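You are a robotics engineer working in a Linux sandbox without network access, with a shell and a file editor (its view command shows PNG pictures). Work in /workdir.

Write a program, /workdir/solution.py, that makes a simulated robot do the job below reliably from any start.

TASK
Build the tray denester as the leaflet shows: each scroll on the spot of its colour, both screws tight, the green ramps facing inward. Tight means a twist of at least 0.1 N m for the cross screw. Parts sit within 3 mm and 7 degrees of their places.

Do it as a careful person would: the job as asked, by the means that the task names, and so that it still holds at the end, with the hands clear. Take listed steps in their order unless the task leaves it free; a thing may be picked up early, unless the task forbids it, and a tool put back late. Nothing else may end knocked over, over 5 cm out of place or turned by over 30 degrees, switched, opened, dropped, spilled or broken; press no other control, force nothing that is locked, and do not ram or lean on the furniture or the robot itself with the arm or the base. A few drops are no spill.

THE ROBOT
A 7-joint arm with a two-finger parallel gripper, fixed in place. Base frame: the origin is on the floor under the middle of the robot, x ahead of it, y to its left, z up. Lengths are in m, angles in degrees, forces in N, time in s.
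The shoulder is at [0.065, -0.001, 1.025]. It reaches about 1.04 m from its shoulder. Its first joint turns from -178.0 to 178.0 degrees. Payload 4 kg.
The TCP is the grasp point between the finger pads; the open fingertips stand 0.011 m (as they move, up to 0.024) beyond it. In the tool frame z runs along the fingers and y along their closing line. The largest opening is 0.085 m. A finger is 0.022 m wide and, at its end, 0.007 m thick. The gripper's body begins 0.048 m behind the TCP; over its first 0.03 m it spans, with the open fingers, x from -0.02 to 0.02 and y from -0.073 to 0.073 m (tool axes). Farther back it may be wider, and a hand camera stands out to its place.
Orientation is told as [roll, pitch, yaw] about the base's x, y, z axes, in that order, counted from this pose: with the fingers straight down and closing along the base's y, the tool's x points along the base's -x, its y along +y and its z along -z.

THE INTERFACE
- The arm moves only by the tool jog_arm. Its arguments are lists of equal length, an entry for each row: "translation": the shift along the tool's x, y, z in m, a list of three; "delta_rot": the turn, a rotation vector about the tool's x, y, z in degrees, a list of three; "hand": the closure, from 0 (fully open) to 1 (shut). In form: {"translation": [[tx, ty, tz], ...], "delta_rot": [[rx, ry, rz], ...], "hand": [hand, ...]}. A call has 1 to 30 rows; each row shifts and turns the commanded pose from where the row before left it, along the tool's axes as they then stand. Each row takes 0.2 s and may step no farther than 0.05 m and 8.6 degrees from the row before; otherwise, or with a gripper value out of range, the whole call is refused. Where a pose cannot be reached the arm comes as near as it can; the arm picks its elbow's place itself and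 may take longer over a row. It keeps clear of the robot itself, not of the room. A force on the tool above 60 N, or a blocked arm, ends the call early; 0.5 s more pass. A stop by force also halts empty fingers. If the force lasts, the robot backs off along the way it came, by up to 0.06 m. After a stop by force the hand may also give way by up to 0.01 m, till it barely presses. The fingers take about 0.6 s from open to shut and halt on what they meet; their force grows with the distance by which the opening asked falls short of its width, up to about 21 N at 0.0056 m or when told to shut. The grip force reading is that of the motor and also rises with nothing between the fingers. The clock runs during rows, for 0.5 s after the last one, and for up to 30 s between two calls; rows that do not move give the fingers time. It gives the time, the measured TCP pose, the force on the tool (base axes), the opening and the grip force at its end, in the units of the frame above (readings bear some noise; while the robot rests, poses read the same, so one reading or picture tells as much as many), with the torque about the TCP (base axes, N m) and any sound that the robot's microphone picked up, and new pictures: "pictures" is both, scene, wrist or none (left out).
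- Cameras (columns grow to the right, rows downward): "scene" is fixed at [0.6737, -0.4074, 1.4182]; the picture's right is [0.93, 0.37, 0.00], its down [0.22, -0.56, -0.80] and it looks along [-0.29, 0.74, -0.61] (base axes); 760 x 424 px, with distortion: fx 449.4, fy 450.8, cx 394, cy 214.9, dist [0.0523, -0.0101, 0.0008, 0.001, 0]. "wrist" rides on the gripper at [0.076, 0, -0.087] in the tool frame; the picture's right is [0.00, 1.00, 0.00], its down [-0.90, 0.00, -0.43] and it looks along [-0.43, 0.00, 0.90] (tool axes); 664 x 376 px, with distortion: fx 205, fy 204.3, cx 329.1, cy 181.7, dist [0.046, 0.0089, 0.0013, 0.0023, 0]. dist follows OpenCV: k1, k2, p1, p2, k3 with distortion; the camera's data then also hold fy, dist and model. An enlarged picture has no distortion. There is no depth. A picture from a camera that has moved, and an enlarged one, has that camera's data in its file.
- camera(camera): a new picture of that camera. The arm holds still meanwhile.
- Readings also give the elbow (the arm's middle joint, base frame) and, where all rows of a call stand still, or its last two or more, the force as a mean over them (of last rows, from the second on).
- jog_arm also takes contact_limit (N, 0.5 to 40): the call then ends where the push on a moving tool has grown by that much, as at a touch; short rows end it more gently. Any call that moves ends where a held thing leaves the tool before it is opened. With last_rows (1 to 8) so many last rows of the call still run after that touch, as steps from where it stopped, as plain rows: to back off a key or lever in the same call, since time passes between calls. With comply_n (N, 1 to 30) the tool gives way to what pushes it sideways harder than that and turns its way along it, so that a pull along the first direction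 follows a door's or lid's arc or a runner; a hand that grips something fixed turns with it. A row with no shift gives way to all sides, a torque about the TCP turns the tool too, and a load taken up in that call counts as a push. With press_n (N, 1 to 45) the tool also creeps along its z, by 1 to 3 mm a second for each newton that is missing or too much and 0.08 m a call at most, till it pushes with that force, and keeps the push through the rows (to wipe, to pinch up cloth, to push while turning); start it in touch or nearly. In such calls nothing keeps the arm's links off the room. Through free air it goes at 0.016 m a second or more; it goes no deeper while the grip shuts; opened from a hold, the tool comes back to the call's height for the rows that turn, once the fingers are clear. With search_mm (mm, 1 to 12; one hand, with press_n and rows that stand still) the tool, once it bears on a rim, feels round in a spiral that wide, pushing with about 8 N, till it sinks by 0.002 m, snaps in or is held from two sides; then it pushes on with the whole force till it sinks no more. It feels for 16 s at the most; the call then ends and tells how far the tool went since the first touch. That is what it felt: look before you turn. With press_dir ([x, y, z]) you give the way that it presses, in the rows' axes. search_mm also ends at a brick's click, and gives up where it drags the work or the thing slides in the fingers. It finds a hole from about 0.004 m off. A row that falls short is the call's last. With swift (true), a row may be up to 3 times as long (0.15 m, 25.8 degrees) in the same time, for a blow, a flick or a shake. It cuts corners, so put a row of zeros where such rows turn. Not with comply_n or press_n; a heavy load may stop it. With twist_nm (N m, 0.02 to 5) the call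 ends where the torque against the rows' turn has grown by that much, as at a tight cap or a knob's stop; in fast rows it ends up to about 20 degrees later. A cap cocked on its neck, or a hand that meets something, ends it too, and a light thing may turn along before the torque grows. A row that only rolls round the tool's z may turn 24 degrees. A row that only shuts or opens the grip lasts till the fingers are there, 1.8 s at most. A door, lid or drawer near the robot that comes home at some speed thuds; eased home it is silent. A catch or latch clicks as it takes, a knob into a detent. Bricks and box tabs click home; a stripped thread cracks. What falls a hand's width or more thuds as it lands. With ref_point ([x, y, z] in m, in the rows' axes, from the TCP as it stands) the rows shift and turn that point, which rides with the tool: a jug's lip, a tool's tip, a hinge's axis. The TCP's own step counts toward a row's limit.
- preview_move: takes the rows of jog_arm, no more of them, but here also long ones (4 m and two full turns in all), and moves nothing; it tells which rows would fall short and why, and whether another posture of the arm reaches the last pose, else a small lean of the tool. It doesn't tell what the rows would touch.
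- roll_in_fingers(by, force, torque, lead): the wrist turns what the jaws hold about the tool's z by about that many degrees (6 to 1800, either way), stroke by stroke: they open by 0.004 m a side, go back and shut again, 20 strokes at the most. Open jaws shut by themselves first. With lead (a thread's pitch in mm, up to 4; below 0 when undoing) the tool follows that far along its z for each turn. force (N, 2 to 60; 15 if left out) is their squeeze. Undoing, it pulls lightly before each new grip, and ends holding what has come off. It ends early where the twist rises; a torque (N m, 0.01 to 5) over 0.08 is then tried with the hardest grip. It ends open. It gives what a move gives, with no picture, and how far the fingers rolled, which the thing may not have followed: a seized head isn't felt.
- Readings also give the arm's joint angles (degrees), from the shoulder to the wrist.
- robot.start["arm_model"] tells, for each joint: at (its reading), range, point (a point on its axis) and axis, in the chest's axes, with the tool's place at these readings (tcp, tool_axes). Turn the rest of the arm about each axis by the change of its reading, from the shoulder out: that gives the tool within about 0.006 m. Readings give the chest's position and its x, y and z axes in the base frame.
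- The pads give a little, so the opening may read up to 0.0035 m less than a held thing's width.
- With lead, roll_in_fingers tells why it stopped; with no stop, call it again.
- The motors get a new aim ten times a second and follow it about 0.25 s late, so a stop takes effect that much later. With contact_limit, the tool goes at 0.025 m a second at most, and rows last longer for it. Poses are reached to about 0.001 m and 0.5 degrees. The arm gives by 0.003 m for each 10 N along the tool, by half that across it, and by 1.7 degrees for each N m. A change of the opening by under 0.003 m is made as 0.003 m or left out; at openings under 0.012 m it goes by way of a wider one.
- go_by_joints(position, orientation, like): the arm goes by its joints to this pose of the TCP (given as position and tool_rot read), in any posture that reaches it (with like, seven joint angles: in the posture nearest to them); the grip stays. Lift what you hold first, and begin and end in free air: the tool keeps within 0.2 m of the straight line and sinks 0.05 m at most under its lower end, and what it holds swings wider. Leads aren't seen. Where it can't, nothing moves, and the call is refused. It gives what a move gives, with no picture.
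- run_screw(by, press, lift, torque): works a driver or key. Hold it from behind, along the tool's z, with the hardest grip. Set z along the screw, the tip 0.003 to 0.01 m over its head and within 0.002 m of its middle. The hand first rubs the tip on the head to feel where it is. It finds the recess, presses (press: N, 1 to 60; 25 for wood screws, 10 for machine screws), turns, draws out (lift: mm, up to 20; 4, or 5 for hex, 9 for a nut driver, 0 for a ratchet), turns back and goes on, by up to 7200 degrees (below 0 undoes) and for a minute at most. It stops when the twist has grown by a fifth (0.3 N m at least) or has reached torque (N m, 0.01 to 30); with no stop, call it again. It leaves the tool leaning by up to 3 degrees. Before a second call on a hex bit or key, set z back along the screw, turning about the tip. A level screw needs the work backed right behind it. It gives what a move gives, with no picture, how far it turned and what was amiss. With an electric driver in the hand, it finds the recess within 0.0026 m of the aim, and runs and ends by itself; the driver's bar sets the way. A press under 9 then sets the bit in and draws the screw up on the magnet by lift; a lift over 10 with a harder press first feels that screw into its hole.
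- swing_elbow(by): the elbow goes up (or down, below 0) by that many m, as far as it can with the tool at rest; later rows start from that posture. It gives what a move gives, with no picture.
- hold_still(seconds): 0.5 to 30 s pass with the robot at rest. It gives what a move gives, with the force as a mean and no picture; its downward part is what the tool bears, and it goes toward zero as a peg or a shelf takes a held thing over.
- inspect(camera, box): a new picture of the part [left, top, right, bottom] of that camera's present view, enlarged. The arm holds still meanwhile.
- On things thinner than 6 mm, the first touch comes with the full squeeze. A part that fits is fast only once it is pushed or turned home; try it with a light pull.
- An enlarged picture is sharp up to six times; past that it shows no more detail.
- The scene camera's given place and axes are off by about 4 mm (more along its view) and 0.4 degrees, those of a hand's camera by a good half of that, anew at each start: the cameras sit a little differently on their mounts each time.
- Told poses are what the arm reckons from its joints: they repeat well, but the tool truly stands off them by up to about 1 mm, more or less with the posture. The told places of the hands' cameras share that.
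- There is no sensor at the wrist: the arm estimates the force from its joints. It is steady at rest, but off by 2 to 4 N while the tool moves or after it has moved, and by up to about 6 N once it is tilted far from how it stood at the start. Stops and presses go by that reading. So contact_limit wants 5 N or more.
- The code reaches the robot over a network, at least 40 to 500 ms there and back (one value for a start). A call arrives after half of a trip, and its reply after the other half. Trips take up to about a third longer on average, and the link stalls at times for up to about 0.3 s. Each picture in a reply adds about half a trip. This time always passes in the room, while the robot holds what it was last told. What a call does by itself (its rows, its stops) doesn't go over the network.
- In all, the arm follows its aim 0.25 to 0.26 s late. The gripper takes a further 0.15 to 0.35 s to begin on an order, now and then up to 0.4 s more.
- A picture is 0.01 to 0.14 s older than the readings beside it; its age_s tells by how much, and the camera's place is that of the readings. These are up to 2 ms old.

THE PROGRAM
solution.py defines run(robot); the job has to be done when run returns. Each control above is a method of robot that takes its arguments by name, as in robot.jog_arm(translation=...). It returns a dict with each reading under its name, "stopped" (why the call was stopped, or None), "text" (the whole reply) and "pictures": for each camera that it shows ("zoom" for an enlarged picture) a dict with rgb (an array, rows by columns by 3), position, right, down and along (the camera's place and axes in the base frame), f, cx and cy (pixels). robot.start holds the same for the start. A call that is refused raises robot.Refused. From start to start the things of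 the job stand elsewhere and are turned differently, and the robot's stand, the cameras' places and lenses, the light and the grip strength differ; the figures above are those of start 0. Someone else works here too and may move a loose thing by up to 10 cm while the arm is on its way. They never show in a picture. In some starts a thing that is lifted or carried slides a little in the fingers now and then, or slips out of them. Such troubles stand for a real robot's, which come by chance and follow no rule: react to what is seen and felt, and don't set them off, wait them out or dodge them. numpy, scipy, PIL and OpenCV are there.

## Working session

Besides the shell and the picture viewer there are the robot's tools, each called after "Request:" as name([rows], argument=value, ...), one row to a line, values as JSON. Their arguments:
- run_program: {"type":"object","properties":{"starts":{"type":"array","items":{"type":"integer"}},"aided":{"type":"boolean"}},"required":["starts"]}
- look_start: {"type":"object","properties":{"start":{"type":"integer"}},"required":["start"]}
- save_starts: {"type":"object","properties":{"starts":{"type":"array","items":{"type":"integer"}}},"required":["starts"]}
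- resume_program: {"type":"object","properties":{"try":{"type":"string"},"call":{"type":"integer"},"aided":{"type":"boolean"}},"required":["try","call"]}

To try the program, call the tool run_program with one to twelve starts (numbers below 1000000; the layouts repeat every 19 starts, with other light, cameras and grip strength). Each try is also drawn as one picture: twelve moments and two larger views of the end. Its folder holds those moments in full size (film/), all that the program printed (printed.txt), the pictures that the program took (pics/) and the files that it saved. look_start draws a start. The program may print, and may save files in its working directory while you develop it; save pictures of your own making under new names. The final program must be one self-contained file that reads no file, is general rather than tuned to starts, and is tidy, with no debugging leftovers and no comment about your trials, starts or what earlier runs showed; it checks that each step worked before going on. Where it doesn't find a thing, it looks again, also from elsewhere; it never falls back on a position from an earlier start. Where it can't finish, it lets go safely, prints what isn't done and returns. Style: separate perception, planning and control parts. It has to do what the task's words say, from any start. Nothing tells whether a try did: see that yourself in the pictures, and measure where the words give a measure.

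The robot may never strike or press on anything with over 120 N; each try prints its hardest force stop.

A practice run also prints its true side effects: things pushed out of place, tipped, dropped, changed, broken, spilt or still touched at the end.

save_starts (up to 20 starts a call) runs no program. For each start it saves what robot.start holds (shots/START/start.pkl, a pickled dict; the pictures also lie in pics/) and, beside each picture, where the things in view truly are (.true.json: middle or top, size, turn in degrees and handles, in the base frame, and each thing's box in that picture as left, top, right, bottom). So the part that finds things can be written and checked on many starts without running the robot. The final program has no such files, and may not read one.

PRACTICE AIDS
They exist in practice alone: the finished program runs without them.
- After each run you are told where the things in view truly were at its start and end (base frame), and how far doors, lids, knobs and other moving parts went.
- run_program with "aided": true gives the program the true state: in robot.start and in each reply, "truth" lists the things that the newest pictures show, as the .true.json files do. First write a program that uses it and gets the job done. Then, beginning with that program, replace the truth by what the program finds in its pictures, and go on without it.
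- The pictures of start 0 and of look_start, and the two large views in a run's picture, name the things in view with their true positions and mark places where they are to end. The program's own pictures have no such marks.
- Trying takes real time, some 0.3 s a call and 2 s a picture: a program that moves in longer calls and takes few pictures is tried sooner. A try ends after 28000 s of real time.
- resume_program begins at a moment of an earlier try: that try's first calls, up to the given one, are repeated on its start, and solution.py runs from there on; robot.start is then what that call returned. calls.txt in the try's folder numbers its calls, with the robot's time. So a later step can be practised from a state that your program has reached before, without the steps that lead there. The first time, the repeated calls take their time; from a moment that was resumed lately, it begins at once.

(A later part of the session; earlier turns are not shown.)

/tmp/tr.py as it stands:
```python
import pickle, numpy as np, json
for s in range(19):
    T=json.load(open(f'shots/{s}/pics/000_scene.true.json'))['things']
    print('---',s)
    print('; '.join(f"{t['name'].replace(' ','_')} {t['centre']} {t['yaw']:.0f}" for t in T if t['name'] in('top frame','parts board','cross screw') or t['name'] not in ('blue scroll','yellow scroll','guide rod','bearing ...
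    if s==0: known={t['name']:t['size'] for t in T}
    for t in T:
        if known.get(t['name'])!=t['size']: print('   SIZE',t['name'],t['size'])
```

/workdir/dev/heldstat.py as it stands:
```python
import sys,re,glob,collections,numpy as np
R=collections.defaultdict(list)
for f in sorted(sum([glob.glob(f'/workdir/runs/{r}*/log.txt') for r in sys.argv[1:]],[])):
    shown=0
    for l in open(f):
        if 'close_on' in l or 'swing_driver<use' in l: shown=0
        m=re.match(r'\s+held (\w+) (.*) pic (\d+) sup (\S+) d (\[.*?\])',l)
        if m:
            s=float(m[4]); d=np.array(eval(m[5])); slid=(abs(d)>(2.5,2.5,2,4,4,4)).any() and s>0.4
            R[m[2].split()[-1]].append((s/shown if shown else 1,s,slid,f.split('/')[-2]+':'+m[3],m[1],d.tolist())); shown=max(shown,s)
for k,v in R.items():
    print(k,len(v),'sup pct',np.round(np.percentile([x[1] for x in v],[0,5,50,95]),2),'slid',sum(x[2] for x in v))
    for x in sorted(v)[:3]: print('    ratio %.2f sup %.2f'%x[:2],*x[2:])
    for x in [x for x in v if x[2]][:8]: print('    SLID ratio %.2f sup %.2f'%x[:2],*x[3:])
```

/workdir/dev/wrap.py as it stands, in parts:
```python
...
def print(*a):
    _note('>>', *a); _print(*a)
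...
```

Request:
run_program(starts=[64,65,66,67,68,69,70,71,72,73,74,75], aided=true)

```text
start 64: the program ran to its end; ended at 1438 s after 552 calls; force stops 0; side effects: none; picture: runs/034_start64/film.png
truly, at the start (base frame, m): blue scroll middle [0.086, 0.487, 0.784], turned -44.0 degrees; blue scroll middle [0.23, 0.351, 0.784], turned -44.0 degrees; yellow scroll middle [0.134, 0.442, 0.784], turned -44.0 degrees; yellow scroll middle [0.182, 0.396, 0.784], turned -44.0 degrees; guide rod middle [0.135, 0.538, 0.813], turned -44.0 degrees; guide rod middle [0.182, 0.493, 0.813], turned -44.0 degrees; guide rod middle [0.23, 0.447, 0.813], turned -44.0 degrees; guide rod middle [0.278, 0.402, 0.813], turned -44.0 degrees; bearing bar middle [0.561, 0.049, 0.772], turned -50.0 degrees; end guide middle [0.675, 0.023, 0.795], turned -50.0 degrees; bearing bar middle [0.65, -0.056, 0.772], turned -50.0 degrees; end guide middle [0.721, -0.031, 0.795], turned -50.0 degrees; top frame middle [0.299, 0.615, 0.757], turned -27.0 degrees; cross screw middle [0.594, 0.118, 0.771], turned -50.0 degrees; cross screw middle [0.63, 0.076, 0.771], turned -50.0 degrees; parts board middle [0.182, 0.445, 0.75], turned -44.0 degrees
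truly, at the end (base frame, m): blue scroll middle [0.383, 0.311, 0.794], turned -45.0 degrees; blue scroll middle [0.529, 0.346, 0.794], turned -45.0 degrees; yellow scroll middle [0.439, 0.255, 0.794], turned -45.0 degrees; yellow scroll middle [0.473, 0.402, 0.794], turned -44.0 degrees; guide rod middle [0.361, 0.347, 0.841], turned -45.0 degrees; guide rod middle [0.474, 0.234, 0.841], turned -45.0 degrees; guide rod middle [0.438, 0.424, 0.841], turned -44.0 degrees; guide rod middle [0.551, 0.31, 0.841], turned -45.0 degrees; bearing bar middle [0.502, 0.374, 0.81], turned -46.0 degrees; end guide middle [0.399, 0.385, 0.805], turned 135.0 degrees; bearing bar middle [0.411, 0.283, 0.81], turned -45.0 degrees; end guide middle [0.513, 0.272, 0.805], turned -45.0 degrees; top frame middle [0.456, 0.329, 0.899], turned 135.0 degrees; cross screw middle [0.411, 0.284, 0.809], turned 151.0 degrees; leaflet middle [0.706, 0.504, 0.873], turned -30.0 degrees; cross screwdriver middle [0.669, 0.186, 0.755], turned 119.0 degrees
real 1626 s, robot 1437 s, placed 15, pictures 142

start 65: the program ran to its end; ended at 1419 s after 576 calls; force stops 0; side effects: none; picture: runs/034_start65/film.png
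truly, at the start (base frame, m): blue scroll middle [0.177, 0.508, 0.784], turned -40.0 degrees; blue scroll middle [0.329, 0.382, 0.784], turned -40.0 degrees; yellow scroll middle [0.228, 0.466, 0.784], turned -40.0 degrees; yellow scroll middle [0.279, 0.424, 0.784], turned -40.0 degrees; guide rod middle [0.221, 0.562, 0.813], turned -40.0 degrees; guide rod middle [0.272, 0.52, 0.813], turned -40.0 degrees; guide rod middle [0.323, 0.478, 0.813], turned -40.0 degrees; guide rod middle [0.374, 0.436, 0.813], turned -40.0 degrees; bearing bar middle [0.632, 0.069, 0.772], turned -39.0 degrees; end guide middle [0.749, 0.064, 0.795], turned -39.0 degrees; bearing bar middle [0.739, -0.018, 0.772], turned -39.0 degrees; end guide middle [0.804, 0.02, 0.795], turned -39.0 degrees; top frame middle [0.377, 0.627, 0.757], turned -35.0 degrees; cross screw middle [0.653, 0.143, 0.771], turned -39.0 degrees; cross screw middle [0.695, 0.108, 0.771], turned -39.0 degrees; parts board middle [0.275, 0.472, 0.75], turned -40.0 degrees
truly, at the end (base frame, m): blue scroll middle [0.489, 0.347, 0.794], turned -45.0 degrees; blue scroll middle [0.636, 0.381, 0.794], turned -45.0 degrees; yellow scroll middle [0.545, 0.29, 0.794], turned -44.0 degrees; yellow scroll middle [0.58, 0.438, 0.794], turned -45.0 degrees; guide rod middle [0.467, 0.383, 0.84], turned -45.0 degrees; guide rod middle [0.58, 0.269, 0.841], turned -45.0 degrees; guide rod middle [0.544, 0.459, 0.84], turned -45.0 degrees; guide rod middle [0.657, 0.346, 0.841], turned -45.0 degrees; bearing bar middle [0.608, 0.409, 0.81], turned -47.0 degrees; end guide middle [0.506, 0.421, 0.805], turned 135.0 degrees; bearing bar middle [0.517, 0.318, 0.81], turned -46.0 degrees; end guide middle [0.619, 0.307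, 0.805], turned -45.0 degrees; top frame middle [0.562, 0.364, 0.899], turned 135.0 degrees; cross screw middle [0.517, 0.319, 0.809], turned 138.0 degrees; leaflet middle [0.771, 0.56, 0.873], turned -53.0 degrees; parts board middle [0.275, 0.472, 0.75], turned -40.0 degrees
The driver: it has slid in the fingers.
real 1633 s, robot 1419 s, placed 15, pictures 141

start 66: the program ran to its end; ended at 1313 s after 526 calls; force stops 0; side effects: none; picture: runs/034_start66/film.png
truly, at the start (base frame, m): blue scroll middle [0.089, 0.509, 0.784], turned -53.0 degrees; blue scroll middle [0.207, 0.35, 0.784], turned -53.0 degrees; yellow scroll middle [0.128, 0.456, 0.784], turned -53.0 degrees; yellow scroll middle [0.168, 0.403, 0.784], turned -53.0 degrees; guide rod middle [0.145, 0.551, 0.813], turned -53.0 degrees; guide rod middle [0.184, 0.498, 0.813], turned -53.0 degrees; guide rod middle [0.224, 0.445, 0.813], turned -53.0 degrees; guide rod middle [0.263, 0.392, 0.813], turned -53.0 degrees; bearing bar middle [0.523, 0.028, 0.772], turned -43.0 degrees; end guide middle [0.64, 0.015, 0.795], turned -43.0 degrees; bearing bar middle [0.624, -0.066, 0.772], turned -43.0 degrees; end guide middle [0.691, -0.033, 0.795], turned -43.0 degrees; top frame middle [0.347, 0.642, 0.757], turned -76.0 degrees; cross screw middle [0.549, 0.101, 0.771], turned -43.0 degrees; cross screw middle [0.589, 0.063, 0.771], turned -43.0 degrees; parts board middle [0.176, 0.451, 0.75], turned -53.0 degrees
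truly, at the end (base frame, m): blue scroll middle [0.382, 0.312, 0.794], turned -45.0 degrees; blue scroll middle [0.529, 0.346, 0.794], turned -45.0 degrees; yellow scroll middle [0.439, 0.255, 0.794], turned -45.0 degrees; yellow scroll middle [0.473, 0.403, 0.794], turned -45.0 degrees; guide rod middle [0.361, 0.347, 0.841], turned -45.0 degrees; guide rod middle [0.474, 0.234, 0.841], turned -45.0 degrees; guide rod middle [0.438, 0.424, 0.841], turned -45.0 degrees; guide rod middle [0.551, 0.31, 0.841], turned -45.0 degrees; bearing bar middle [0.502, 0.374, 0.81], turned -46.0 degrees; end guide middle [0.399, 0.386, 0.805], turned 135.0 degrees; bearing bar middle [0.411, 0.283, 0.81], turned -45.0 degrees; end guide middle [0.513, 0.272, 0.805], turned -45.0 degrees; top frame middle [0.456, 0.329, 0.899], turned 135.0 degrees; cross screw middle [0.411, 0.284, 0.809], turned 151.0 degrees; leaflet middle [0.725, 0.505, 0.873], turned -48.0 degrees; parts board middle [0.176, 0.451, 0.75], turned -53.0 degrees
real 1455 s, robot 1313 s, placed 15, pictures 130

start 67: the program ran to its end; ended at 1427 s after 572 calls; force stops 0; side effects: none; picture: runs/034_start67/film.png
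truly, at the start (base frame, m): blue scroll middle [0.026, 0.517, 0.784], turned -44.0 degrees; blue scroll middle [0.169, 0.38, 0.784], turned -44.0 degrees; yellow scroll middle [0.074, 0.471, 0.784], turned -44.0 degrees; yellow scroll middle [0.121, 0.425, 0.784], turned -44.0 degrees; guide rod middle [0.074, 0.567, 0.813], turned -44.0 degrees; guide rod middle [0.122, 0.521, 0.813], turned -44.0 degrees; guide rod middle [0.17, 0.476, 0.813], turned -44.0 degrees; guide rod middle [0.217, 0.43, 0.813], turned -44.0 degrees; bearing bar middle [0.56, 0.041, 0.772], turned -52.0 degrees; end guide middle [0.673, 0.01, 0.795], turned -52.0 degrees; bearing bar middle [0.645, -0.068, 0.772], turned -52.0 degrees; end guide middle [0.716, -0.046, 0.795], turned -52.0 degrees; top frame middle [0.283, 0.596, 0.757], turned -68.0 degrees; cross screw middle [0.596, 0.108, 0.771], turned -52.0 degrees; cross screw middle [0.63, 0.065, 0.771], turned -52.0 degrees; parts board middle [0.63, 0.008, 0.758], turned -52.0 degrees
truly, at the end (base frame, m): blue scroll middle [0.382, 0.312, 0.794], turned -45.0 degrees; blue scroll middle [0.53, 0.346, 0.794], turned -45.0 degrees; yellow scroll middle [0.439, 0.256, 0.794], turned -45.0 degrees; yellow scroll middle [0.474, 0.402, 0.794], turned -45.0 degrees; guide rod middle [0.361, 0.347, 0.841], turned -45.0 degrees; guide rod middle [0.474, 0.234, 0.841], turned -45.0 degrees; guide rod middle [0.438, 0.424, 0.841], turned -45.0 degrees; guide rod middle [0.551, 0.31, 0.841], turned -50.0 degrees; bearing bar middle [0.502, 0.374, 0.81], turned -46.0 degrees; end guide middle [0.399, 0.386, 0.805], turned 135.0 degrees; bearing bar middle [0.411, 0.284, 0.81], turned -45.0 degrees; end guide middle [0.513, 0.272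, 0.805], turned -45.0 degrees; top frame middle [0.456, 0.329, 0.899], turned 135.0 degrees; cross screw middle [0.411, 0.284, 0.809], turned 141.0 degrees; leaflet middle [0.656, 0.551, 0.873], turned -39.0 degrees; hoop rest middle [0.283, 0.596, 0.746], turned -68.0 degrees
real 1626 s, robot 1427 s, placed 15, pictures 140

start 68: the program ran to its end; ended at 1777 s after 650 calls; force stops 0; side effects: none; picture: runs/034_start68/film.png
truly, at the start (base frame, m): blue scroll middle [0.133, 0.593, 0.784], turned -52.0 degrees; blue scroll middle [0.255, 0.436, 0.784], turned -52.0 degrees; yellow scroll middle [0.174, 0.541, 0.784], turned -52.0 degrees; yellow scroll middle [0.214, 0.488, 0.784], turned -52.0 degrees; guide rod middle [0.188, 0.636, 0.813], turned -52.0 degrees; guide rod middle [0.229, 0.583, 0.813], turned -52.0 degrees; guide rod middle [0.269, 0.531, 0.813], turned -52.0 degrees; guide rod middle [0.31, 0.479, 0.813], turned -52.0 degrees; bearing bar middle [0.611, 0.135, 0.772], turned -49.0 degrees; end guide middle [0.726, 0.111, 0.795], turned -49.0 degrees; bearing bar middle [0.703, 0.031, 0.772], turned -49.0 degrees; end guide middle [0.772, 0.058, 0.795], turned -49.0 degrees; top frame middle [0.484, 0.714, 0.757], turned -14.0 degrees; cross screw middle [0.643, 0.204, 0.771], turned -49.0 degrees; cross screw middle [0.68, 0.163, 0.771], turned -49.0 degrees; parts board middle [0.683, 0.106, 0.758], turned -49.0 degrees
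truly, at the end (base frame, m): blue scroll middle [0.453, 0.383, 0.794], turned -44.0 degrees; blue scroll middle [0.601, 0.416, 0.794], turned -45.0 degrees; yellow scroll middle [0.51, 0.326, 0.794], turned -44.0 degrees; yellow scroll middle [0.544, 0.474, 0.794], turned -45.0 degrees; guide rod middle [0.432, 0.418, 0.841], turned -50.0 degrees; guide rod middle [0.545, 0.305, 0.841], turned -45.0 degrees; guide rod middle [0.508, 0.494, 0.841], turned -44.0 degrees; guide rod middle [0.622, 0.381, 0.841], turned -45.0 degrees; bearing bar middle [0.573, 0.445, 0.81], turned -47.0 degrees; end guide middle [0.471, 0.456, 0.805], turned 135.0 degrees; bearing bar middle [0.481, 0.354, 0.81], turned -46.0 degrees; end guide middle [0.583, 0.343, 0.805], turned -45.0 degrees; top frame middle [0.527, 0.4, 0.899], turned -45.0 degrees; cross screw middle [0.482, 0.354, 0.809], turned 146.0 degrees; leaflet middle [0.78, 0.481, 0.873], turned -66.0 degrees; cross screwdriver middle [0.757, 0.196, 0.755], turned 134.0 degrees
The driver: it can't go back to its holder as it is held.
The driver: it can't go back to its holder as it is held.
The driver: it can't go back to its holder as it is held.
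real 1906 s, robot 1777 s, placed 15, pictures 158

start 69: the program ran to its end; ended at 1400 s after 617 calls; force stops 0; side effects: none; picture: runs/034_start69/film.png
truly, at the start (base frame, m): blue scroll middle [0.035, 0.621, 0.784], turned -45.0 degrees; blue scroll middle [0.174, 0.48, 0.784], turned -45.0 degrees; yellow scroll middle [0.081, 0.574, 0.784], turned -45.0 degrees; yellow scroll middle [0.128, 0.527, 0.784], turned -45.0 degrees; guide rod middle [0.085, 0.67, 0.813], turned -45.0 degrees; guide rod middle [0.131, 0.623, 0.813], turned -45.0 degrees; guide rod middle [0.177, 0.576, 0.813], turned -45.0 degrees; guide rod middle [0.224, 0.529, 0.813], turned -45.0 degrees; bearing bar middle [0.526, 0.15, 0.772], turned -42.0 degrees; end guide middle [0.643, 0.14, 0.795], turned -42.0 degrees; bearing bar middle [0.63, 0.059, 0.772], turned -42.0 degrees; end guide middle [0.696, 0.094, 0.795], turned -42.0 degrees; top frame middle [0.317, 0.706, 0.757], turned -46.0 degrees; cross screw middle [0.55, 0.223, 0.771], turned -42.0 degrees; cross screw middle [0.591, 0.187, 0.771], turned -42.0 degrees; parts board middle [0.129, 0.575, 0.75], turned -45.0 degrees
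truly, at the end (base frame, m): blue scroll middle [0.347, 0.418, 0.794], turned -45.0 degrees; blue scroll middle [0.494, 0.452, 0.794], turned -45.0 degrees; yellow scroll middle [0.403, 0.361, 0.794], turned -45.0 degrees; yellow scroll middle [0.437, 0.509, 0.794], turned -45.0 degrees; guide rod middle [0.326, 0.453, 0.841], turned -45.0 degrees; guide rod middle [0.439, 0.34, 0.841], turned -45.0 degrees; guide rod middle [0.402, 0.53, 0.841], turned -45.0 degrees; guide rod middle [0.516, 0.416, 0.841], turned -45.0 degrees; bearing bar middle [0.466, 0.481, 0.81], turned 134.0 degrees; end guide middle [0.365, 0.491, 0.805], turned 135.0 degrees; bearing bar middle [0.376, 0.39, 0.81], turned 134.0 degrees; end guide middle [0.478, 0.378, 0.805], turned -45.0 degrees; top frame middle [0.421, 0.435, 0.899], turned -45.0 degrees; cross screw middle [0.466, 0.48, 0.809], turned 144.0 degrees; cross screw middle [0.375, 0.39, 0.809], turned 139.0 degrees; leaflet middle [0.694, 0.541, 0.873], turned -42.0 degrees
real 1584 s, robot 1400 s, placed 15, pictures 138

start 70: the program ran to its end; ended at 1346 s after 546 calls; force stops 0; side effects: none; picture: runs/034_start70/film.png
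truly, at the start (base frame, m): blue scroll middle [0.113, 0.544, 0.784], turned -44.0 degrees; blue scroll middle [0.255, 0.406, 0.784], turned -44.0 degrees; yellow scroll middle [0.16, 0.498, 0.784], turned -44.0 degrees; yellow scroll middle [0.208, 0.452, 0.784], turned -44.0 degrees; guide rod middle [0.162, 0.594, 0.813], turned -44.0 degrees; guide rod middle [0.209, 0.548, 0.813], turned -44.0 degrees; guide rod middle [0.256, 0.502, 0.813], turned -44.0 degrees; guide rod middle [0.304, 0.456, 0.813], turned -44.0 degrees; bearing bar middle [0.544, 0.095, 0.772], turned -50.0 degrees; end guide middle [0.658, 0.068, 0.795], turned -50.0 degrees; bearing bar middle [0.632, -0.011, 0.772], turned -50.0 degrees; end guide middle [0.703, 0.014, 0.795], turned -50.0 degrees; top frame middle [0.375, 0.627, 0.757], turned -44.0 degrees; cross screw middle [0.577, 0.163, 0.771], turned -50.0 degrees; cross screw middle [0.613, 0.121, 0.771], turned -50.0 degrees; parts board middle [0.208, 0.5, 0.75], turned -44.0 degrees
truly, at the end (base frame, m): blue scroll middle [0.418, 0.348, 0.794], turned -45.0 degrees; blue scroll middle [0.565, 0.381, 0.794], turned -45.0 degrees; yellow scroll middle [0.474, 0.291, 0.794], turned -45.0 degrees; yellow scroll middle [0.508, 0.438, 0.794], turned -45.0 degrees; guide rod middle [0.397, 0.383, 0.841], turned -45.0 degrees; guide rod middle [0.51, 0.269, 0.841], turned -45.0 degrees; guide rod middle [0.473, 0.459, 0.841], turned -45.0 degrees; guide rod middle [0.586, 0.346, 0.841], turned -45.0 degrees; bearing bar middle [0.537, 0.409, 0.81], turned -47.0 degrees; end guide middle [0.435, 0.421, 0.805], turned 135.0 degrees; bearing bar middle [0.446, 0.319, 0.81], turned -46.0 degrees; end guide middle [0.548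, 0.307, 0.805], turned -45.0 degrees; top frame middle [0.492, 0.364, 0.899], turned 135.0 degrees; cross screw middle [0.446, 0.319, 0.809], turned 138.0 degrees; cross screwdriver middle [0.697, 0.184, 0.755], turned 131.0 degrees; hoop rest middle [0.376, 0.627, 0.746], turned -44.0 degrees
real 1553 s, robot 1346 s, placed 15, pictures 133

start 71: the program ran to its end; ended at 1371 s after 558 calls; force stops 0; side effects: none; picture: runs/034_start71/film.png
truly, at the start (base frame, m): blue scroll middle [0.012, 0.61, 0.784], turned -41.0 degrees; blue scroll middle [0.161, 0.48, 0.784], turned -41.0 degrees; yellow scroll middle [0.062, 0.567, 0.784], turned -41.0 degrees; yellow scroll middle [0.111, 0.523, 0.784], turned -41.0 degrees; guide rod middle [0.058, 0.663, 0.813], turned -41.0 degrees; guide rod middle [0.108, 0.619, 0.813], turned -41.0 degrees; guide rod middle [0.157, 0.576, 0.813], turned -41.0 degrees; guide rod middle [0.207, 0.532, 0.813], turned -41.0 degrees; bearing bar middle [0.498, 0.127, 0.772], turned -45.0 degrees; end guide middle [0.613, 0.109, 0.795], turned -45.0 degrees; bearing bar middle [0.595, 0.029, 0.772], turned -45.0 degrees; end guide middle [0.663, 0.06, 0.795], turned -45.0 degrees; top frame middle [0.258, 0.702, 0.757], turned -38.0 degrees; cross screw middle [0.525, 0.198, 0.771], turned -45.0 degrees; cross screw middle [0.564, 0.159, 0.771], turned -45.0 degrees; parts board middle [0.109, 0.571, 0.75], turned -41.0 degrees
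truly, at the end (base frame, m): blue scroll middle [0.347, 0.418, 0.794], turned -45.0 degrees; blue scroll middle [0.494, 0.453, 0.794], turned -45.0 degrees; yellow scroll middle [0.403, 0.362, 0.794], turned -45.0 degrees; yellow scroll middle [0.438, 0.509, 0.794], turned -45.0 degrees; guide rod middle [0.326, 0.453, 0.84], turned -45.0 degrees; guide rod middle [0.439, 0.34, 0.841], turned -45.0 degrees; guide rod middle [0.402, 0.53, 0.841], turned -45.0 degrees; guide rod middle [0.515, 0.416, 0.841], turned -45.0 degrees; bearing bar middle [0.466, 0.481, 0.81], turned 134.0 degrees; end guide middle [0.364, 0.492, 0.805], turned 135.0 degrees; bearing bar middle [0.375, 0.39, 0.81], turned 134.0 degrees; end guide middle [0.477, 0.378, 0.805], turned -45.0 degrees; top frame middle [0.421, 0.435, 0.899], turned -45.0 degrees; cross screw middle [0.466, 0.48, 0.809], turned 88.0 degrees; cross screw middle [0.375, 0.39, 0.809], turned 144.0 degrees; leaflet middle [0.638, 0.59, 0.873], turned -49.0 degrees
real 1533 s, robot 1371 s, placed 15, pictures 143

start 72: the program ran to its end; ended at 1739 s after 682 calls; force stops 0; side effects: none; picture: runs/034_start72/film.png
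truly, at the start (base frame, m): blue scroll middle [0.068, 0.63, 0.784], turned -36.0 degrees; blue scroll middle [0.228, 0.513, 0.784], turned -36.0 degrees; yellow scroll middle [0.121, 0.591, 0.784], turned -36.0 degrees; yellow scroll middle [0.174, 0.552, 0.784], turned -36.0 degrees; guide rod middle [0.11, 0.687, 0.813], turned -36.0 degrees; guide rod middle [0.163, 0.647, 0.813], turned -36.0 degrees; guide rod middle [0.216, 0.608, 0.813], turned -36.0 degrees; guide rod middle [0.269, 0.569, 0.813], turned -36.0 degrees; bearing bar middle [0.567, 0.189, 0.772], turned -53.0 degrees; end guide middle [0.679, 0.156, 0.795], turned -53.0 degrees; bearing bar middle [0.65, 0.079, 0.772], turned -53.0 degrees; end guide middle [0.722, 0.1, 0.795], turned -53.0 degrees; top frame middle [0.338, 0.704, 0.757], turned -43.0 degrees; cross screw middle [0.604, 0.256, 0.771], turned -53.0 degrees; cross screw middle [0.637, 0.212, 0.771], turned -53.0 degrees; parts board middle [0.169, 0.6, 0.75], turned -36.0 degrees
truly, at the end (base frame, m): blue scroll middle [0.418, 0.418, 0.794], turned -45.0 degrees; blue scroll middle [0.565, 0.452, 0.794], turned -44.0 degrees; yellow scroll middle [0.474, 0.361, 0.794], turned -44.0 degrees; yellow scroll middle [0.509, 0.509, 0.795], turned -45.0 degrees; guide rod middle [0.397, 0.453, 0.841], turned -45.0 degrees; guide rod middle [0.51, 0.34, 0.841], turned -45.0 degrees; guide rod middle [0.473, 0.53, 0.841], turned -44.0 degrees; guide rod middle [0.586, 0.416, 0.841], turned -40.0 degrees; bearing bar middle [0.537, 0.481, 0.81], turned 133.0 degrees; end guide middle [0.435, 0.492, 0.805], turned 135.0 degrees; bearing bar middle [0.446, 0.39, 0.81], turned 134.0 degrees; end guide middle [0.548, 0.379,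 0.805], turned -45.0 degrees; top frame middle [0.491, 0.435, 0.899], turned -45.0 degrees; cross screw middle [0.537, 0.48, 0.809], turned 91.0 degrees; cross screw middle [0.446, 0.39, 0.809], turned 98.0 degrees; leaflet middle [0.733, 0.523, 0.873], turned -57.0 degrees
real 1965 s, robot 1738 s, placed 15, pictures 149

start 73: the program ran to its end; ended at 1331 s after 581 calls; force stops 0; side effects: none; picture: runs/034_start73/film.png
truly, at the start (base frame, m): blue scroll middle [0.07, 0.64, 0.784], turned -39.0 degrees; blue scroll middle [0.225, 0.516, 0.784], turned -39.0 degrees; yellow scroll middle [0.122, 0.599, 0.784], turned -39.0 degrees; yellow scroll middle [0.173, 0.557, 0.784], turned -39.0 degrees; guide rod middle [0.114, 0.695, 0.813], turned -39.0 degrees; guide rod middle [0.166, 0.653, 0.813], turned -39.0 degrees; guide rod middle [0.217, 0.612, 0.813], turned -39.0 degrees; guide rod middle [0.268, 0.571, 0.813], turned -39.0 degrees; bearing bar middle [0.532, 0.188, 0.772], turned -49.0 degrees; end guide middle [0.647, 0.164, 0.795], turned -49.0 degrees; bearing bar middle [0.623, 0.085, 0.772], turned -49.0 degrees; end guide middle [0.693, 0.111, 0.795], turned -49.0 degrees; top frame middle [0.331, 0.761, 0.757], turned -28.0 degrees; cross screw middle [0.564, 0.258, 0.771], turned -49.0 degrees; cross screw middle [0.601, 0.216, 0.771], turned -49.0 degrees; parts board middle [0.169, 0.605, 0.75], turned -39.0 degrees
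truly, at the end (base frame, m): blue scroll middle [0.382, 0.454, 0.794], turned -45.0 degrees; blue scroll middle [0.529, 0.487, 0.794], turned -45.0 degrees; yellow scroll middle [0.439, 0.397, 0.794], turned -45.0 degrees; yellow scroll middle [0.473, 0.544, 0.794], turned -45.0 degrees; guide rod middle [0.361, 0.489, 0.841], turned -44.0 degrees; guide rod middle [0.474, 0.375, 0.841], turned -45.0 degrees; guide rod middle [0.438, 0.565, 0.841], turned -45.0 degrees; guide rod middle [0.551, 0.452, 0.841], turned -45.0 degrees; bearing bar middle [0.501, 0.516, 0.81], turned 134.0 degrees; end guide middle [0.4, 0.527, 0.805], turned 135.0 degrees; bearing bar middle [0.411, 0.425, 0.81], turned 134.0 degrees; end guide middle [0.512, 0.414, 0.805], turned -45.0 degrees; top frame middle [0.456, 0.47, 0.899], turned -45.0 degrees; cross screw middle [0.411, 0.425, 0.809], turned 107.0 degrees; leaflet middle [0.69, 0.613, 0.873], turned -55.0 degrees; parts board middle [0.169, 0.605, 0.75], turned -39.0 degrees
real 1525 s, robot 1331 s, placed 15, pictures 137

start 74: the program ran to its end; ended at 1483 s after 552 calls; force stops 0; side effects: none; picture: runs/034_start74/film.png
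truly, at the start (base frame, m): blue scroll middle [0.083, 0.569, 0.784], turned -44.0 degrees; blue scroll middle [0.227, 0.432, 0.784], turned -44.0 degrees; yellow scroll middle [0.131, 0.523, 0.784], turned -44.0 degrees; yellow scroll middle [0.179, 0.478, 0.784], turned -44.0 degrees; guide rod middle [0.132, 0.619, 0.813], turned -44.0 degrees; guide rod middle [0.179, 0.574, 0.813], turned -44.0 degrees; guide rod middle [0.227, 0.528, 0.813], turned -44.0 degrees; guide rod middle [0.275, 0.483, 0.813], turned -44.0 degrees; bearing bar middle [0.559, 0.077, 0.772], turned -49.0 degrees; end guide middle [0.674, 0.051, 0.795], turned -49.0 degrees; bearing bar middle [0.649, -0.028, 0.772], turned -49.0 degrees; end guide middle [0.719, -0.002, 0.795], turned -49.0 degrees; top frame middle [0.397, 0.665, 0.757], turned -15.0 degrees; cross screw middle [0.592, 0.146, 0.771], turned -49.0 degrees; cross screw middle [0.628, 0.104, 0.771], turned -49.0 degrees; parts board middle [0.631, 0.047, 0.758], turned -49.0 degrees
truly, at the end (base frame, m): blue scroll middle [0.418, 0.347, 0.794], turned -45.0 degrees; blue scroll middle [0.564, 0.381, 0.794], turned -45.0 degrees; yellow scroll middle [0.475, 0.291, 0.794], turned -45.0 degrees; yellow scroll middle [0.509, 0.438, 0.794], turned -45.0 degrees; guide rod middle [0.397, 0.383, 0.84], turned -45.0 degrees; guide rod middle [0.51, 0.269, 0.841], turned -45.0 degrees; guide rod middle [0.473, 0.459, 0.841], turned -45.0 degrees; guide rod middle [0.586, 0.346, 0.841], turned -45.0 degrees; bearing bar middle [0.536, 0.41, 0.81], turned -47.0 degrees; end guide middle [0.435, 0.421, 0.805], turned 135.0 degrees; bearing bar middle [0.447, 0.319, 0.81], turned -45.0 degrees; end guide middle [0.548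, 0.308, 0.805], turned -45.0 degrees; top frame middle [0.491, 0.364, 0.899], turned -45.0 degrees; cross screw middle [0.537, 0.409, 0.809], turned 136.0 degrees; cross screw middle [0.446, 0.319, 0.809], turned 149.0 degrees; leaflet middle [0.764, 0.47, 0.873], turned -47.0 degrees
real 1645 s, robot 1483 s, placed 15, pictures 137

start 75: the program ran to its end; ended at 1584 s after 595 calls; force stops 0; side effects: none; picture: runs/034_start75/film.png
truly, at the start (base frame, m): blue scroll middle [0.095, 0.636, 0.784], turned -51.0 degrees; blue scroll middle [0.22, 0.483, 0.784], turned -51.0 degrees; yellow scroll middle [0.136, 0.585, 0.784], turned -51.0 degrees; yellow scroll middle [0.178, 0.534, 0.784], turned -51.0 degrees; guide rod middle [0.149, 0.68, 0.813], turned -51.0 degrees; guide rod middle [0.191, 0.629, 0.813], turned -51.0 degrees; guide rod middle [0.232, 0.578, 0.813], turned -51.0 degrees; guide rod middle [0.274, 0.527, 0.813], turned -51.0 degrees; bearing bar middle [0.576, 0.137, 0.772], turned -33.0 degrees; end guide middle [0.693, 0.144, 0.795], turned -33.0 degrees; bearing bar middle [0.691, 0.061, 0.772], turned -33.0 degrees; end guide middle [0.751, 0.105, 0.795], turned -33.0 degrees; top frame middle [0.335, 0.728, 0.757], turned -56.0 degrees; cross screw middle [0.588, 0.212, 0.771], turned -33.0 degrees; cross screw middle [0.634, 0.182, 0.771], turned -33.0 degrees; parts board middle [0.652, 0.128, 0.758], turned -33.0 degrees
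truly, at the end (base frame, m): blue scroll middle [0.418, 0.418, 0.794], turned -45.0 degrees; blue scroll middle [0.565, 0.452, 0.794], turned -42.0 degrees; yellow scroll middle [0.474, 0.361, 0.794], turned -45.0 degrees; yellow scroll middle [0.509, 0.509, 0.794], turned -45.0 degrees; guide rod middle [0.397, 0.453, 0.841], turned -45.0 degrees; guide rod middle [0.51, 0.34, 0.841], turned -45.0 degrees; guide rod middle [0.473, 0.53, 0.841], turned -45.0 degrees; guide rod middle [0.586, 0.417, 0.841], turned -45.0 degrees; bearing bar middle [0.538, 0.481, 0.81], turned 134.0 degrees; end guide middle [0.435, 0.492, 0.805], turned 135.0 degrees; bearing bar middle [0.445, 0.389, 0.81], turned 133.0 degrees; end guide middle [0.548, 0.378, 0.805], turned -45.0 degrees; top frame middle [0.491, 0.435, 0.899], turned 135.0 degrees; cross screw middle [0.446, 0.39, 0.809], turned 148.0 degrees; leaflet middle [0.768, 0.534, 0.873], turned -52.0 degrees; parts board middle [0.184, 0.581, 0.75], turned -51.0 degrees
The blue scroll: it has slipped from the fingers.
real 1760 s, robot 1584 s, placed 15, pictures 151
```

```bash
cd /workdir; cat > dev/drv.py <<'E'
import sys,re,glob
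for f in sorted(sum([glob.glob(f'/workdir/runs/{r}*/log.txt') for r in sys.argv[1:]],[])):
    out=[]; tz=[]; L=open(f).read().split('\n')
    for l in L:
        if l.startswith('   Tz'): tz.append(float(l.split()[1]))
        else:
            if tz and len(tz)==4: out.append('%.2f'%(sum(tz)/4))
            tz=[]
            if 'feel<gauge' in l: out.append('G')
            elif 'feel<drive' in l: out.append('s')
            elif 'SOUND' in l: out.append('SOUND '+l.split('SOUND')[1][:40])
    print(f.split('/')[-2],' '.join(out))
E
python dev/drv.py 034; python dev/tr.py all 034_start65 034_start68 034_start72 034_start75; python dev/heldstat.py 034 | grep -v SLID
```

```text
034_start64 G s s s G s s s -0.04 0.29 0.40 G s s s G s s 0.03 0.09 0.32
034_start65 G s s s G s s s G s -0.02 0.27 0.29 0.35 G s s s G s s s -0.10 0.29 0.45
034_start66 G s s s G s s s -0.01 0.08 0.40 G s s s G s s -0.02 0.33
034_start67 G s s s G s s s G s 0.09 0.21 0.37 G s s s G s s s G s -0.08 0.28 0.49
034_start68 G s s s G s s 0.09 0.15 0.13 0.27 0.17 0.01 s 0.08 0.03 0.12 0.17 0.47 G s s s G s s s 0.17 0.30 0.38
034_start69 G s -0.06 -0.15 -0.11 0.01 -0.23 -0.20 s 0.11 0.13 0.04 -0.14 0.04 0.02 s G s s s G s -0.03 0.22 0.35 G s s s G s s -0.28 0.04 0.20 0.44
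034_start70 G s s s G s s s -0.10 0.14 0.19 0.21 0.32 G s s s G s s -0.07 0.28 0.15 0.34
034_start71 G s s s G s s s G s 0.17 0.24 0.62 G s s s G s s 0.09 0.54
034_start72 G s s -0.16 -0.13 -0.11 -0.03 -0.01 -0.19 s G s s s G s -0.01 0.04 0.16 0.20 0.17 0.46 G s -0.27 -0.15 -0.21 -0.14 -0.15 -0.23 s s -0.16 -0.14 -0.28 -0.15 -0.17 -0.17 G s s s 0.13 0.39
034_start73 G s s s G s s s 0.02 0.16 0.33 G s 0.11 -0.12 0.16 -0.01 0.08 0.20 s s G s s s 0.08 0.04 0.24 0.37
034_start74 G s s s G s s s 0.10 0.04 0.18 0.28 0.35 G s s s G s s s 0.01 0.38
034_start75 G s s s G s s s G s 0.04 0.21 0.32 G s s s G s s s -0.01 0.29 0.41
##### 034_start65
== PART 15 driver call 222
    !!it has slid in the fingers. | set
##### 034_start68
== PART 15 driver call 221
    !!it can't go back to its hold | !!it can't go back to its hold | !!it can't go back to its hold | p92r140 0.75 [498,459,793] z0.52 off4 | p95r62 0.77 [498,460,793] z0.51 off4 | PLAN driver home w32/45 lean27 [4,-34,-29,-21,-57,-36] | set | p102r140 0.81 [757,196,751] z0.04 off4 | p105r62 0.82 [757,196,751] z0.05 off4
##### 034_start72
##### 034_start75
== PART 0 blue scroll call 33
    !!it has slipped from the fing | p23r135 0.84 [443,318,764] z1.0 off3 | p26r34 0.89 [443,319,764] z1.0 off2 | in
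scroll 207 sup pct [0.7  0.8  0.85 0.89] slid 2
    ratio 0.90 sup 0.79 False 034_start69:27 bring [-0.1, 0.2, -0.4, 0.0, -0.0, -0.0]
    ratio 0.91 sup 0.78 False 034_start70:36 bring [0.2, -0.4, 0.0, -0.0, 0.0, -0.0]
    ratio 0.91 sup 0.80 False 034_start66:30 lower_into [-0.2, -0.0, -0.3, 0.0, -0.0, -0.0]
bar 105 sup pct [0.85 0.87 0.93 0.97] slid 5
    ratio 0.89 sup 0.85 False 034_start71:52 lower_into [-0.2, 0.8, -0.2, 0.0, -0.0, -0.1]
    ratio 0.89 sup 0.85 True 034_start75:59 bring [-0.3, -0.4, 2.2, -0.0, 0.0, 0.3]
    ratio 0.90 sup 0.89 False 034_start73:53 bring [-0.2, -0.3, -0.1, -0.0, 0.0, -0.0]
screw 95 sup pct [0.76 0.83 0.88 0.92] slid 0
    ratio 0.86 sup 0.76 False 034_start69:70 bring [-0.1, -0.3, -0.2, 0.0, -0.0, 0.0]
    ratio 0.88 sup 0.81 False 034_start69:63 bring [-0.1, 0.3, 0.1, 0.0, -0.0, -0.0]
    ratio 0.88 sup 0.83 False 034_start74:64 bring [-0.4, -0.5, -0.1, 0.0, -0.0, -0.0]
driver 60 sup pct [0.2  0.32 0.62 0.72] slid 5
    ratio 0.86 sup 0.54 False 034_start72:82 bring [0.3, 0.1, -0.1, 0.0, 0.0, -0.4]
    ratio 0.89 sup 0.62 False 034_start73:78 bring [0.1, 0.7, -0.6, 0.0, 0.0, 0.8]
    ratio 0.93 sup 0.63 False 034_start71:80 bring [-0.1, 0.7, -0.6, 0.0, 0.0, 0.6]
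guide 84 sup pct [0.66 0.73 0.82 0.95] slid 3
    ratio 0.86 sup 0.71 False 034_start72:103 lower_into [0.0, -0.0, 0.0, 0.0, -0.0, -0.1]
    ratio 0.87 sup 0.72 False 034_start73:96 lower_into [-0.1, 0.0, 0.3, 0.0, 0.0, -0.1]
    ratio 0.87 sup 0.66 False 034_start70:93 lower_into [-0.5, -0.2, 0.0, 0.0, 0.0, -0.1]
rod 177 sup pct [0.58 0.66 0.77 0.83] slid 0
    ratio 0.76 sup 0.62 False 034_start74:125 bring [-0.4, 0.1, -0.2, 0.0, 0.0, -0.0]
    ratio 0.76 sup 0.62 False 034_start74:126 lower_into [-0.3, 0.1, -0.3, 0.0, 0.0, -0.0]
    ratio 0.76 sup 0.63 False 034_start64:130 lower_into [-0.2, 0.2, -0.4, 0.0, 0.0, -0.0]
frame 55 sup pct [0.45 0.48 0.58 0.67] slid 2
    ratio 0.64 sup 0.45 False 034_start68:155 bring [-0.1, -0.2, -0.5, -0.0, -0.0, -0.1]
    ratio 0.71 sup 0.50 False 034_start68:156 lower_into [-0.1, -0.1, -0.8, -0.0, -0.0, -0.1]
    ratio 0.75 sup 0.45 False 034_start71:139 bring [-0.7, 0.3, 0.7, -0.0, -0.0, -0.0]
```

```bash
cd /workdir; awk '/== PART 15/{f=1} /== PART 8/{f=0} f' runs/034_start68/log.txt | grep -v -E "Tz|drive |<drive|gauge|BIT" | cut -c1-190 | sed -e 's/ j \[.*\]  */ /' | head -90
```

```text
== PART 15 driver call 221
222 t631  open_to<find [481.2, 353.6, 896.0] [0.2, 0.2, 24.6] w45.2 F [-0.2, -1.7, 0.6] 
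223 t638  go<travel [729.8, 142.9, 975.1] [0.1, 10.1, -168.0] w45.2 F [2.4, -0.5, 2.8] 
   fit sight DRIVER pic 76 sup 0.82 d [2.1, 1.8, -0.0, -0.0, -0.0, -4.0] at [688.0, 270.8, 746.5]
   fit sight DRIVER pic 76 sup 0.23 d [13.9, -3.4, -0.0, -0.0, 0.0, -6.2] at [909.4, 28.8, 746.5]
225 t640  open_to<pick [729.7, 142.9, 975.1] [0.1, 10.2, -168.1] w45.2 F [2.4, -0.5, 2.8] 
226 t644  go<travel [792.2, 163.1, 840.3] [6.7, 23.8, 136.3] w45.2 F [2.6, -0.3, 1.1] 
   fit look_at DRIVER pic 77 sup 0.69 d [-0.3, 0.5, -0.2, -0.0, 0.0, -0.1] at [688.0, 270.4, 746.2]
228 t646  go<move [791.7, 163.1, 806.3] [6.7, 23.8, 136.4] w45.2 F [1.4, -1.1, 1.7] 
229 t649  feel<grasp [792.0, 162.8, 771.2] [6.6, 23.8, 135.8] w45.2 F [2.1, -0.4, 1.0] 
230 t651  open_to<close_on [791.6, 162.8, 771.0] [6.6, 23.8, 135.8] w34.0 F [2.4, -1.2, 1.2] 
231 t652  go<move [792.1, 163.0, 779.2] [6.6, 23.9, 135.8] w34.0 F [1.4, -1.9, 0.1] 
   held bring driver pic 78 sup 0.63 d [-0.4, 0.8, 0.0, -0.0, 0.0, 0.5] at [688.5, 271.1, 754.0]
233 t666  go<bring [627.8, 315.7, 841.0] [-29.2, 1.3, -127.4] w34.0 F [-0.5, -0.3, 1.0] 
   held bring driver pic 79 sup 0.68 d [-0.2, 0.6, -0.5, -0.0, -0.0, 0.3] at [552.5, 187.5, 871.6]
235 t669  go<bring [605.2, 340.5, 853.2] [-35.6, 10.2, -117.0] w34.0 F [-1.4, -0.9, 0.1] 
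   held bring driver pic 80 sup 0.66 d [-0.3, 0.5, -0.5, -0.0, -0.0, 0.3] at [556.4, 196.8, 858.3]
237 t677  go<bring [545.5, 414.5, 903.1] [-35.3, 54.8, -85.1] w34.0 F [0.5, 0.7, 0.0] 
   held bring driver pic 81 sup 0.65 d [-0.3, 0.5, -0.4, -0.0, -0.0, 0.2] at [576.6, 306.3, 801.3]
239 t682  go<bring [506.2, 420.4, 957.0] [-1.0, 73.7, -46.0] w34.0 F [-1.2, -0.5, 1.3] 
240 t684 swing_elbow lift_elbow<bring<swing_driver [506.4, 419.9, 957.3] [-0.2, 73.4, -45.1] w34.0 F [-0.3, 0.0, -0.2] 
241 t686  go<swing [506.6, 419.9, 957.2] [-0.3, 73.4, -45.2] w34.0 F [-0.3, 0.0, -0.2] 
242 t688  go<move [506.3, 420.0, 901.5] [-0.3, 73.4, -45.3] w34.0 F [-1.5, -0.3, 0.8] 
243 t689  go<move [520.3, 406.0, 903.0] [0.6, 74.0, -44.4] w34.0 F [-3.8, 0.6, 0.0] 
244 t697  swing_driver<use_driver [563.7, 363.4, 943.2] [0.2, -0.3, -44.8] w31.6 F [0.8, -1.0, -1.7] 
245 t699  go<move [563.7, 362.9, 1004.9] [0.1, 0.1, -44.9] w31.6 F [2.2, -0.3, -1.1] 
246 t700  go<swing [582.1, 430.0, 1000.7] [1.0, 0.2, -44.9] w31.6 F [0.5, -0.6, 0.6] 
248 t702  go<move [580.4, 431.2, 998.7] [0.9, 0.1, -44.8] w31.6 F [2.8, -0.5, -0.8] 
251 t706  go<move [580.3, 431.2, 1005.7] [0.9, 0.2, -44.9] w31.6 F [1.9, -1.5, 2.2] 
252 t708  go<swing [565.4, 441.9, 1004.0] [1.1, -0.2, -11.2] w31.6 F [0.4, -1.0, 0.5] 
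253 t709  go<move [565.5, 441.8, 1004.3] [1.2, -0.2, -11.3] w31.6 F [0.2, -1.0, 0.8] 
255 t712  drive<<genexpr> [564.5, 441.5, 997.0] [1.4, -0.2, -11.2] w31.6 F [0.5, -0.5, 8.6] 
256 t719  drive<<genexpr> [568.5, 437.7, 995.9] [-1.3, -0.2, 93.0] w31.6 F [-0.1, -1.9, 5.7] 
257 t721  go<move [569.2, 437.2, 1003.6] [-1.4, -0.2, 93.0] w31.6 F [1.6, -0.4, 0.6] 
258 t725  go<swing [566.9, 439.7, 1005.0] [0.1, 1.3, -135.4] w31.6 F [2.0, -0.3, 1.4] 
259 t730  go<swing [565.3, 442.0, 1004.1] [1.1, -0.2, -11.2] w31.6 F [0.6, 1.4, 0.1] 
260 t731  go<move [565.3, 442.0, 1004.2] [1.1, -0.2, -11.3] w31.6 F [1.0, 1.5, 0.6] 
262 t734  drive<<genexpr> [564.2, 441.5, 996.7] [1.4, -0.3, -11.2] w31.6 F [1.1, 0.5, 8.7] 
263 t744  drive<<genexpr> [568.6, 436.5, 995.0] [-1.3, -0.6, 93.2] w31.6 F [0.6, 0.1, 5.1] 
264 t745  go<move [569.5, 437.5, 1003.5] [-1.3, -0.5, 93.2] w31.6 F [1.3, -0.8, -0.1] 
265 t750  go<swing [566.6, 439.1, 1004.3] [-0.4, 1.2, -135.5] w31.6 F [2.4, -1.1, 0.1] 
266 t754  go<swing [564.3, 441.0, 1003.8] [1.4, 0.1, -11.2] w31.6 F [0.6, 0.9, 1.2] 
267 t755  go<move [564.3, 441.1, 1003.7] [1.4, 0.1, -11.3] w31.6 F [0.6, 0.8, 1.1] 
269 t758  drive<<genexpr> [564.5, 441.1, 996.1] [1.5, -0.2, -10.8] w31.6 F [-0.5, 0.5, 8.1] 
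270 t765  drive<<genexpr> [568.5, 436.9, 994.6] [-1.3, -0.5, 93.0] w31.6 F [-0.5, -1.9, 5.4] 
271 t767  go<move [569.3, 437.1, 1003.8] [-1.3, -0.3, 92.9] w31.6 F [2.3, -0.4, -0.8] 
272 t774  go<swing [578.5, 430.6, 1006.7] [1.5, 0.8, -45.0] w31.6 F [2.3, -0.5, 0.0] 
274 t775  go<move [578.0, 430.8, 1005.1] [1.6, 0.7, -44.9] w31.6 F [1.1, 2.2, 1.4] 
277 t780  go<move [578.3, 431.1, 1005.6] [1.5, 0.7, -44.9] w31.6 F [1.4, -1.2, 0.9] 
278 t782  go<swing [565.0, 441.4, 1004.6] [1.0, -0.4, -10.9] w31.6 F [-0.2, 0.1, 0.8] 
279 t783  go<move [565.0, 441.3, 1004.4] [1.0, -0.4, -10.9] w31.6 F [0.2, 0.4, 1.1] 
281 t786  drive<<genexpr> [564.3, 441.9, 995.5] [1.3, -0.4, -10.9] w31.6 F [0.4, -0.2, 5.6] 
282 t793  drive<<genexpr> [568.9, 437.6, 994.1] [-1.2, -0.3, 93.2] w31.6 F [-0.3, -0.9, 4.4] 
283 t795  go<move [569.0, 437.5, 1004.3] [-1.3, -0.3, 93.3] w31.6 F [1.4, -0.1, -1.3] 
284 t799  go<swing [567.8, 439.2, 1003.5] [-0.2, 1.0, -135.4] w31.6 F [1.0, 1.5, 1.9] 
285 t803  go<swing [566.1, 440.9, 1004.8] [1.1, -0.1, -11.2] w31.6 F [0.9, -1.6, 1.5] 
286 t804  go<move [566.2, 441.1, 1004.0] [1.1, -0.1, -11.3] w31.6 F [0.9, -1.8, 1.3] 
288 t808  drive<<genexpr> [565.2, 440.8, 996.9] [1.3, -0.7, -10.8] w31.6 F [0.3, -2.4, 8.5] 
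289 t814  drive<<genexpr> [570.3, 442.3, 996.9] [-0.2, 1.9, -132.6] w31.6 F [0.6, -0.9, 2.7] STOP stopped in row 15: the torque grew by the amount asked; the command
290 t814  drive<<genexpr> [569.4, 443.7, 997.1] [0.2, 1.9, -132.6] w31.6 F [0.4, -0.7, 8.5] 
295 t821  drive<<genexpr> [570.7, 444.6, 994.8] [0.3, 2.3, -138.4] w32.0 F [-0.4, -1.8, 7.6] 
300 t828  drive<<genexpr> [570.9, 444.7, 994.8] [0.2, 2.3, -144.6] w32.0 F [0.4, -0.5, 7.9] 
305 t834  drive<<genexpr> [571.5, 443.7, 994.7] [-0.2, 2.3, -150.3] w32.0 F [1.2, -1.8, 5.4] 
310 t840  drive<<genexpr> [571.8, 443.9, 994.7] [-0.2, 2.2, -156.3] w32.0 F [1.4, -2.0, 6.2] 
315 t847  drive<<genexpr> [571.5, 443.6, 994.6] [-0.4, 2.3, -162.6] w32.0 F [0.2, 0.0, 5.8] 
320 t853  drive<<genexpr> [571.4, 443.9, 994.7] [-0.2, 2.3, -158.7] w32.0 F [2.2, 0.5, 3.7] 
321 t855  go<move [571.3, 443.8, 1003.4] [-0.4, 2.0, -158.6] w32.0 F [0.2, 0.9, 0.4] 
322 t860  go<swing [564.9, 442.2, 1004.7] [1.4, -0.3, -10.9] w32.0 F [1.7, -1.2, 0.9] 
323 t861  go<move [564.8, 442.3, 1004.2] [1.3, -0.4, -11.1] w32.0 F [-0.1, -2.0, 0.4] 
325 t864  drive<<genexpr> [564.3, 441.9, 995.0] [1.2, -0.4, -11.0] w32.0 F [0.8, -1.2, 8.2] 
326 t873  drive<<genexpr> [570.8, 437.3, 993.5] [-1.5, 0.1, 117.7] w32.0 F [0.3, 0.3, 1.9] STOP stopped in row 29: the torque grew by the amount asked; the commande
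327 t874  drive<<genexpr> [569.7, 439.5, 993.4] [-1.5, 0.8, 117.9] w32.0 F [-0.3, -1.2, 7.5] 
332 t881  drive<<genexpr> [569.1, 438.7, 993.2] [-1.7, 0.6, 112.4] w32.0 F [-1.4, -1.9, 5.5] 
337 t887  drive<<genexpr> [569.6, 438.8, 993.2] [-1.4, 0.4, 106.7] w32.0 F [-0.1, -2.8, 6.6] 
342 t893  drive<<genexpr> [568.6, 438.5, 993.2] [-1.5, 0.2, 100.8] w32.0 F [-1.0, -1.7, 5.8] 
347 t900  drive<<genexpr> [568.6, 438.7, 993.2] [-1.3, 0.1, 94.7] w32.0 F [1.2, -3.9, 7.0] 
352 t906  drive<<genexpr> [568.2, 439.3, 993.3] [-1.4, 0.2, 97.6] w32.0 F [1.0, -1.4, 5.2] 
353 t908  go<move [569.3, 439.1, 1003.0] [-1.3, 0.1, 98.1] w32.0 F [-0.1, -1.2, 0.2] 
354 t915  go<swing [492.3, 343.8, 1005.7] [-0.2, 0.5, -45.0] w32.0 F [1.8, -0.7, -1.0] 
356 t916  go<move [493.0, 342.8, 1003.9] [0.2, 0.2, -45.0] w32.0 F [0.4, -1.3, 1.3] 
359 t920  go<move [493.1, 342.6, 1011.9] [0.2, 0.2, -45.0] w32.0 F [1.5, -1.2, -1.6] 
360 t922  go<swing [479.7, 353.6, 1008.8] [-0.3, 0.2, -11.7] w32.0 F [1.9, -0.8, 0.7] 
361 t923  go<move [479.6, 353.7, 1008.6] [-0.3, 0.3, -11.9] w32.0 F [1.9, -0.9, 0.8] 
363 t926  drive<<genexpr> [479.6, 354.3, 1004.1] [-0.4, 0.3, -11.9] w32.0 F [-0.8, -1.9, 7.8] 
364 t934  drive<<genexpr> [482.0, 352.3, 1003.3] [0.2, 0.1, 92.3] w32.0 F [-0.7, 0.0, 7.5] 
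365 t935  go<move [482.9, 351.1, 1008.3] [0.2, 0.4, 92.3] w32.0 F [0.9, -1.6, 0.6] 
366 t940  go<swing [481.0, 352.5, 1008.4] [0.1, -0.4, -136.3] w32.0 F [2.4, 0.3, 0.0] 
367 t944  go<swing [480.0, 353.4, 1008.7] [0.0, 0.8, -12.0] w32.0 F [0.1, -2.8, 0.4] 
368 t945  go<move [479.5, 354.5, 1008.1] [-0.1, 0.6, -12.0] w32.0 F [1.2, -0.3, 0.8] 
370 t948  drive<<genexpr> [479.4, 354.9, 1005.5] [-0.1, 0.7, -12.1] w32.0 F [0.9, -1.2, 8.1] 
```

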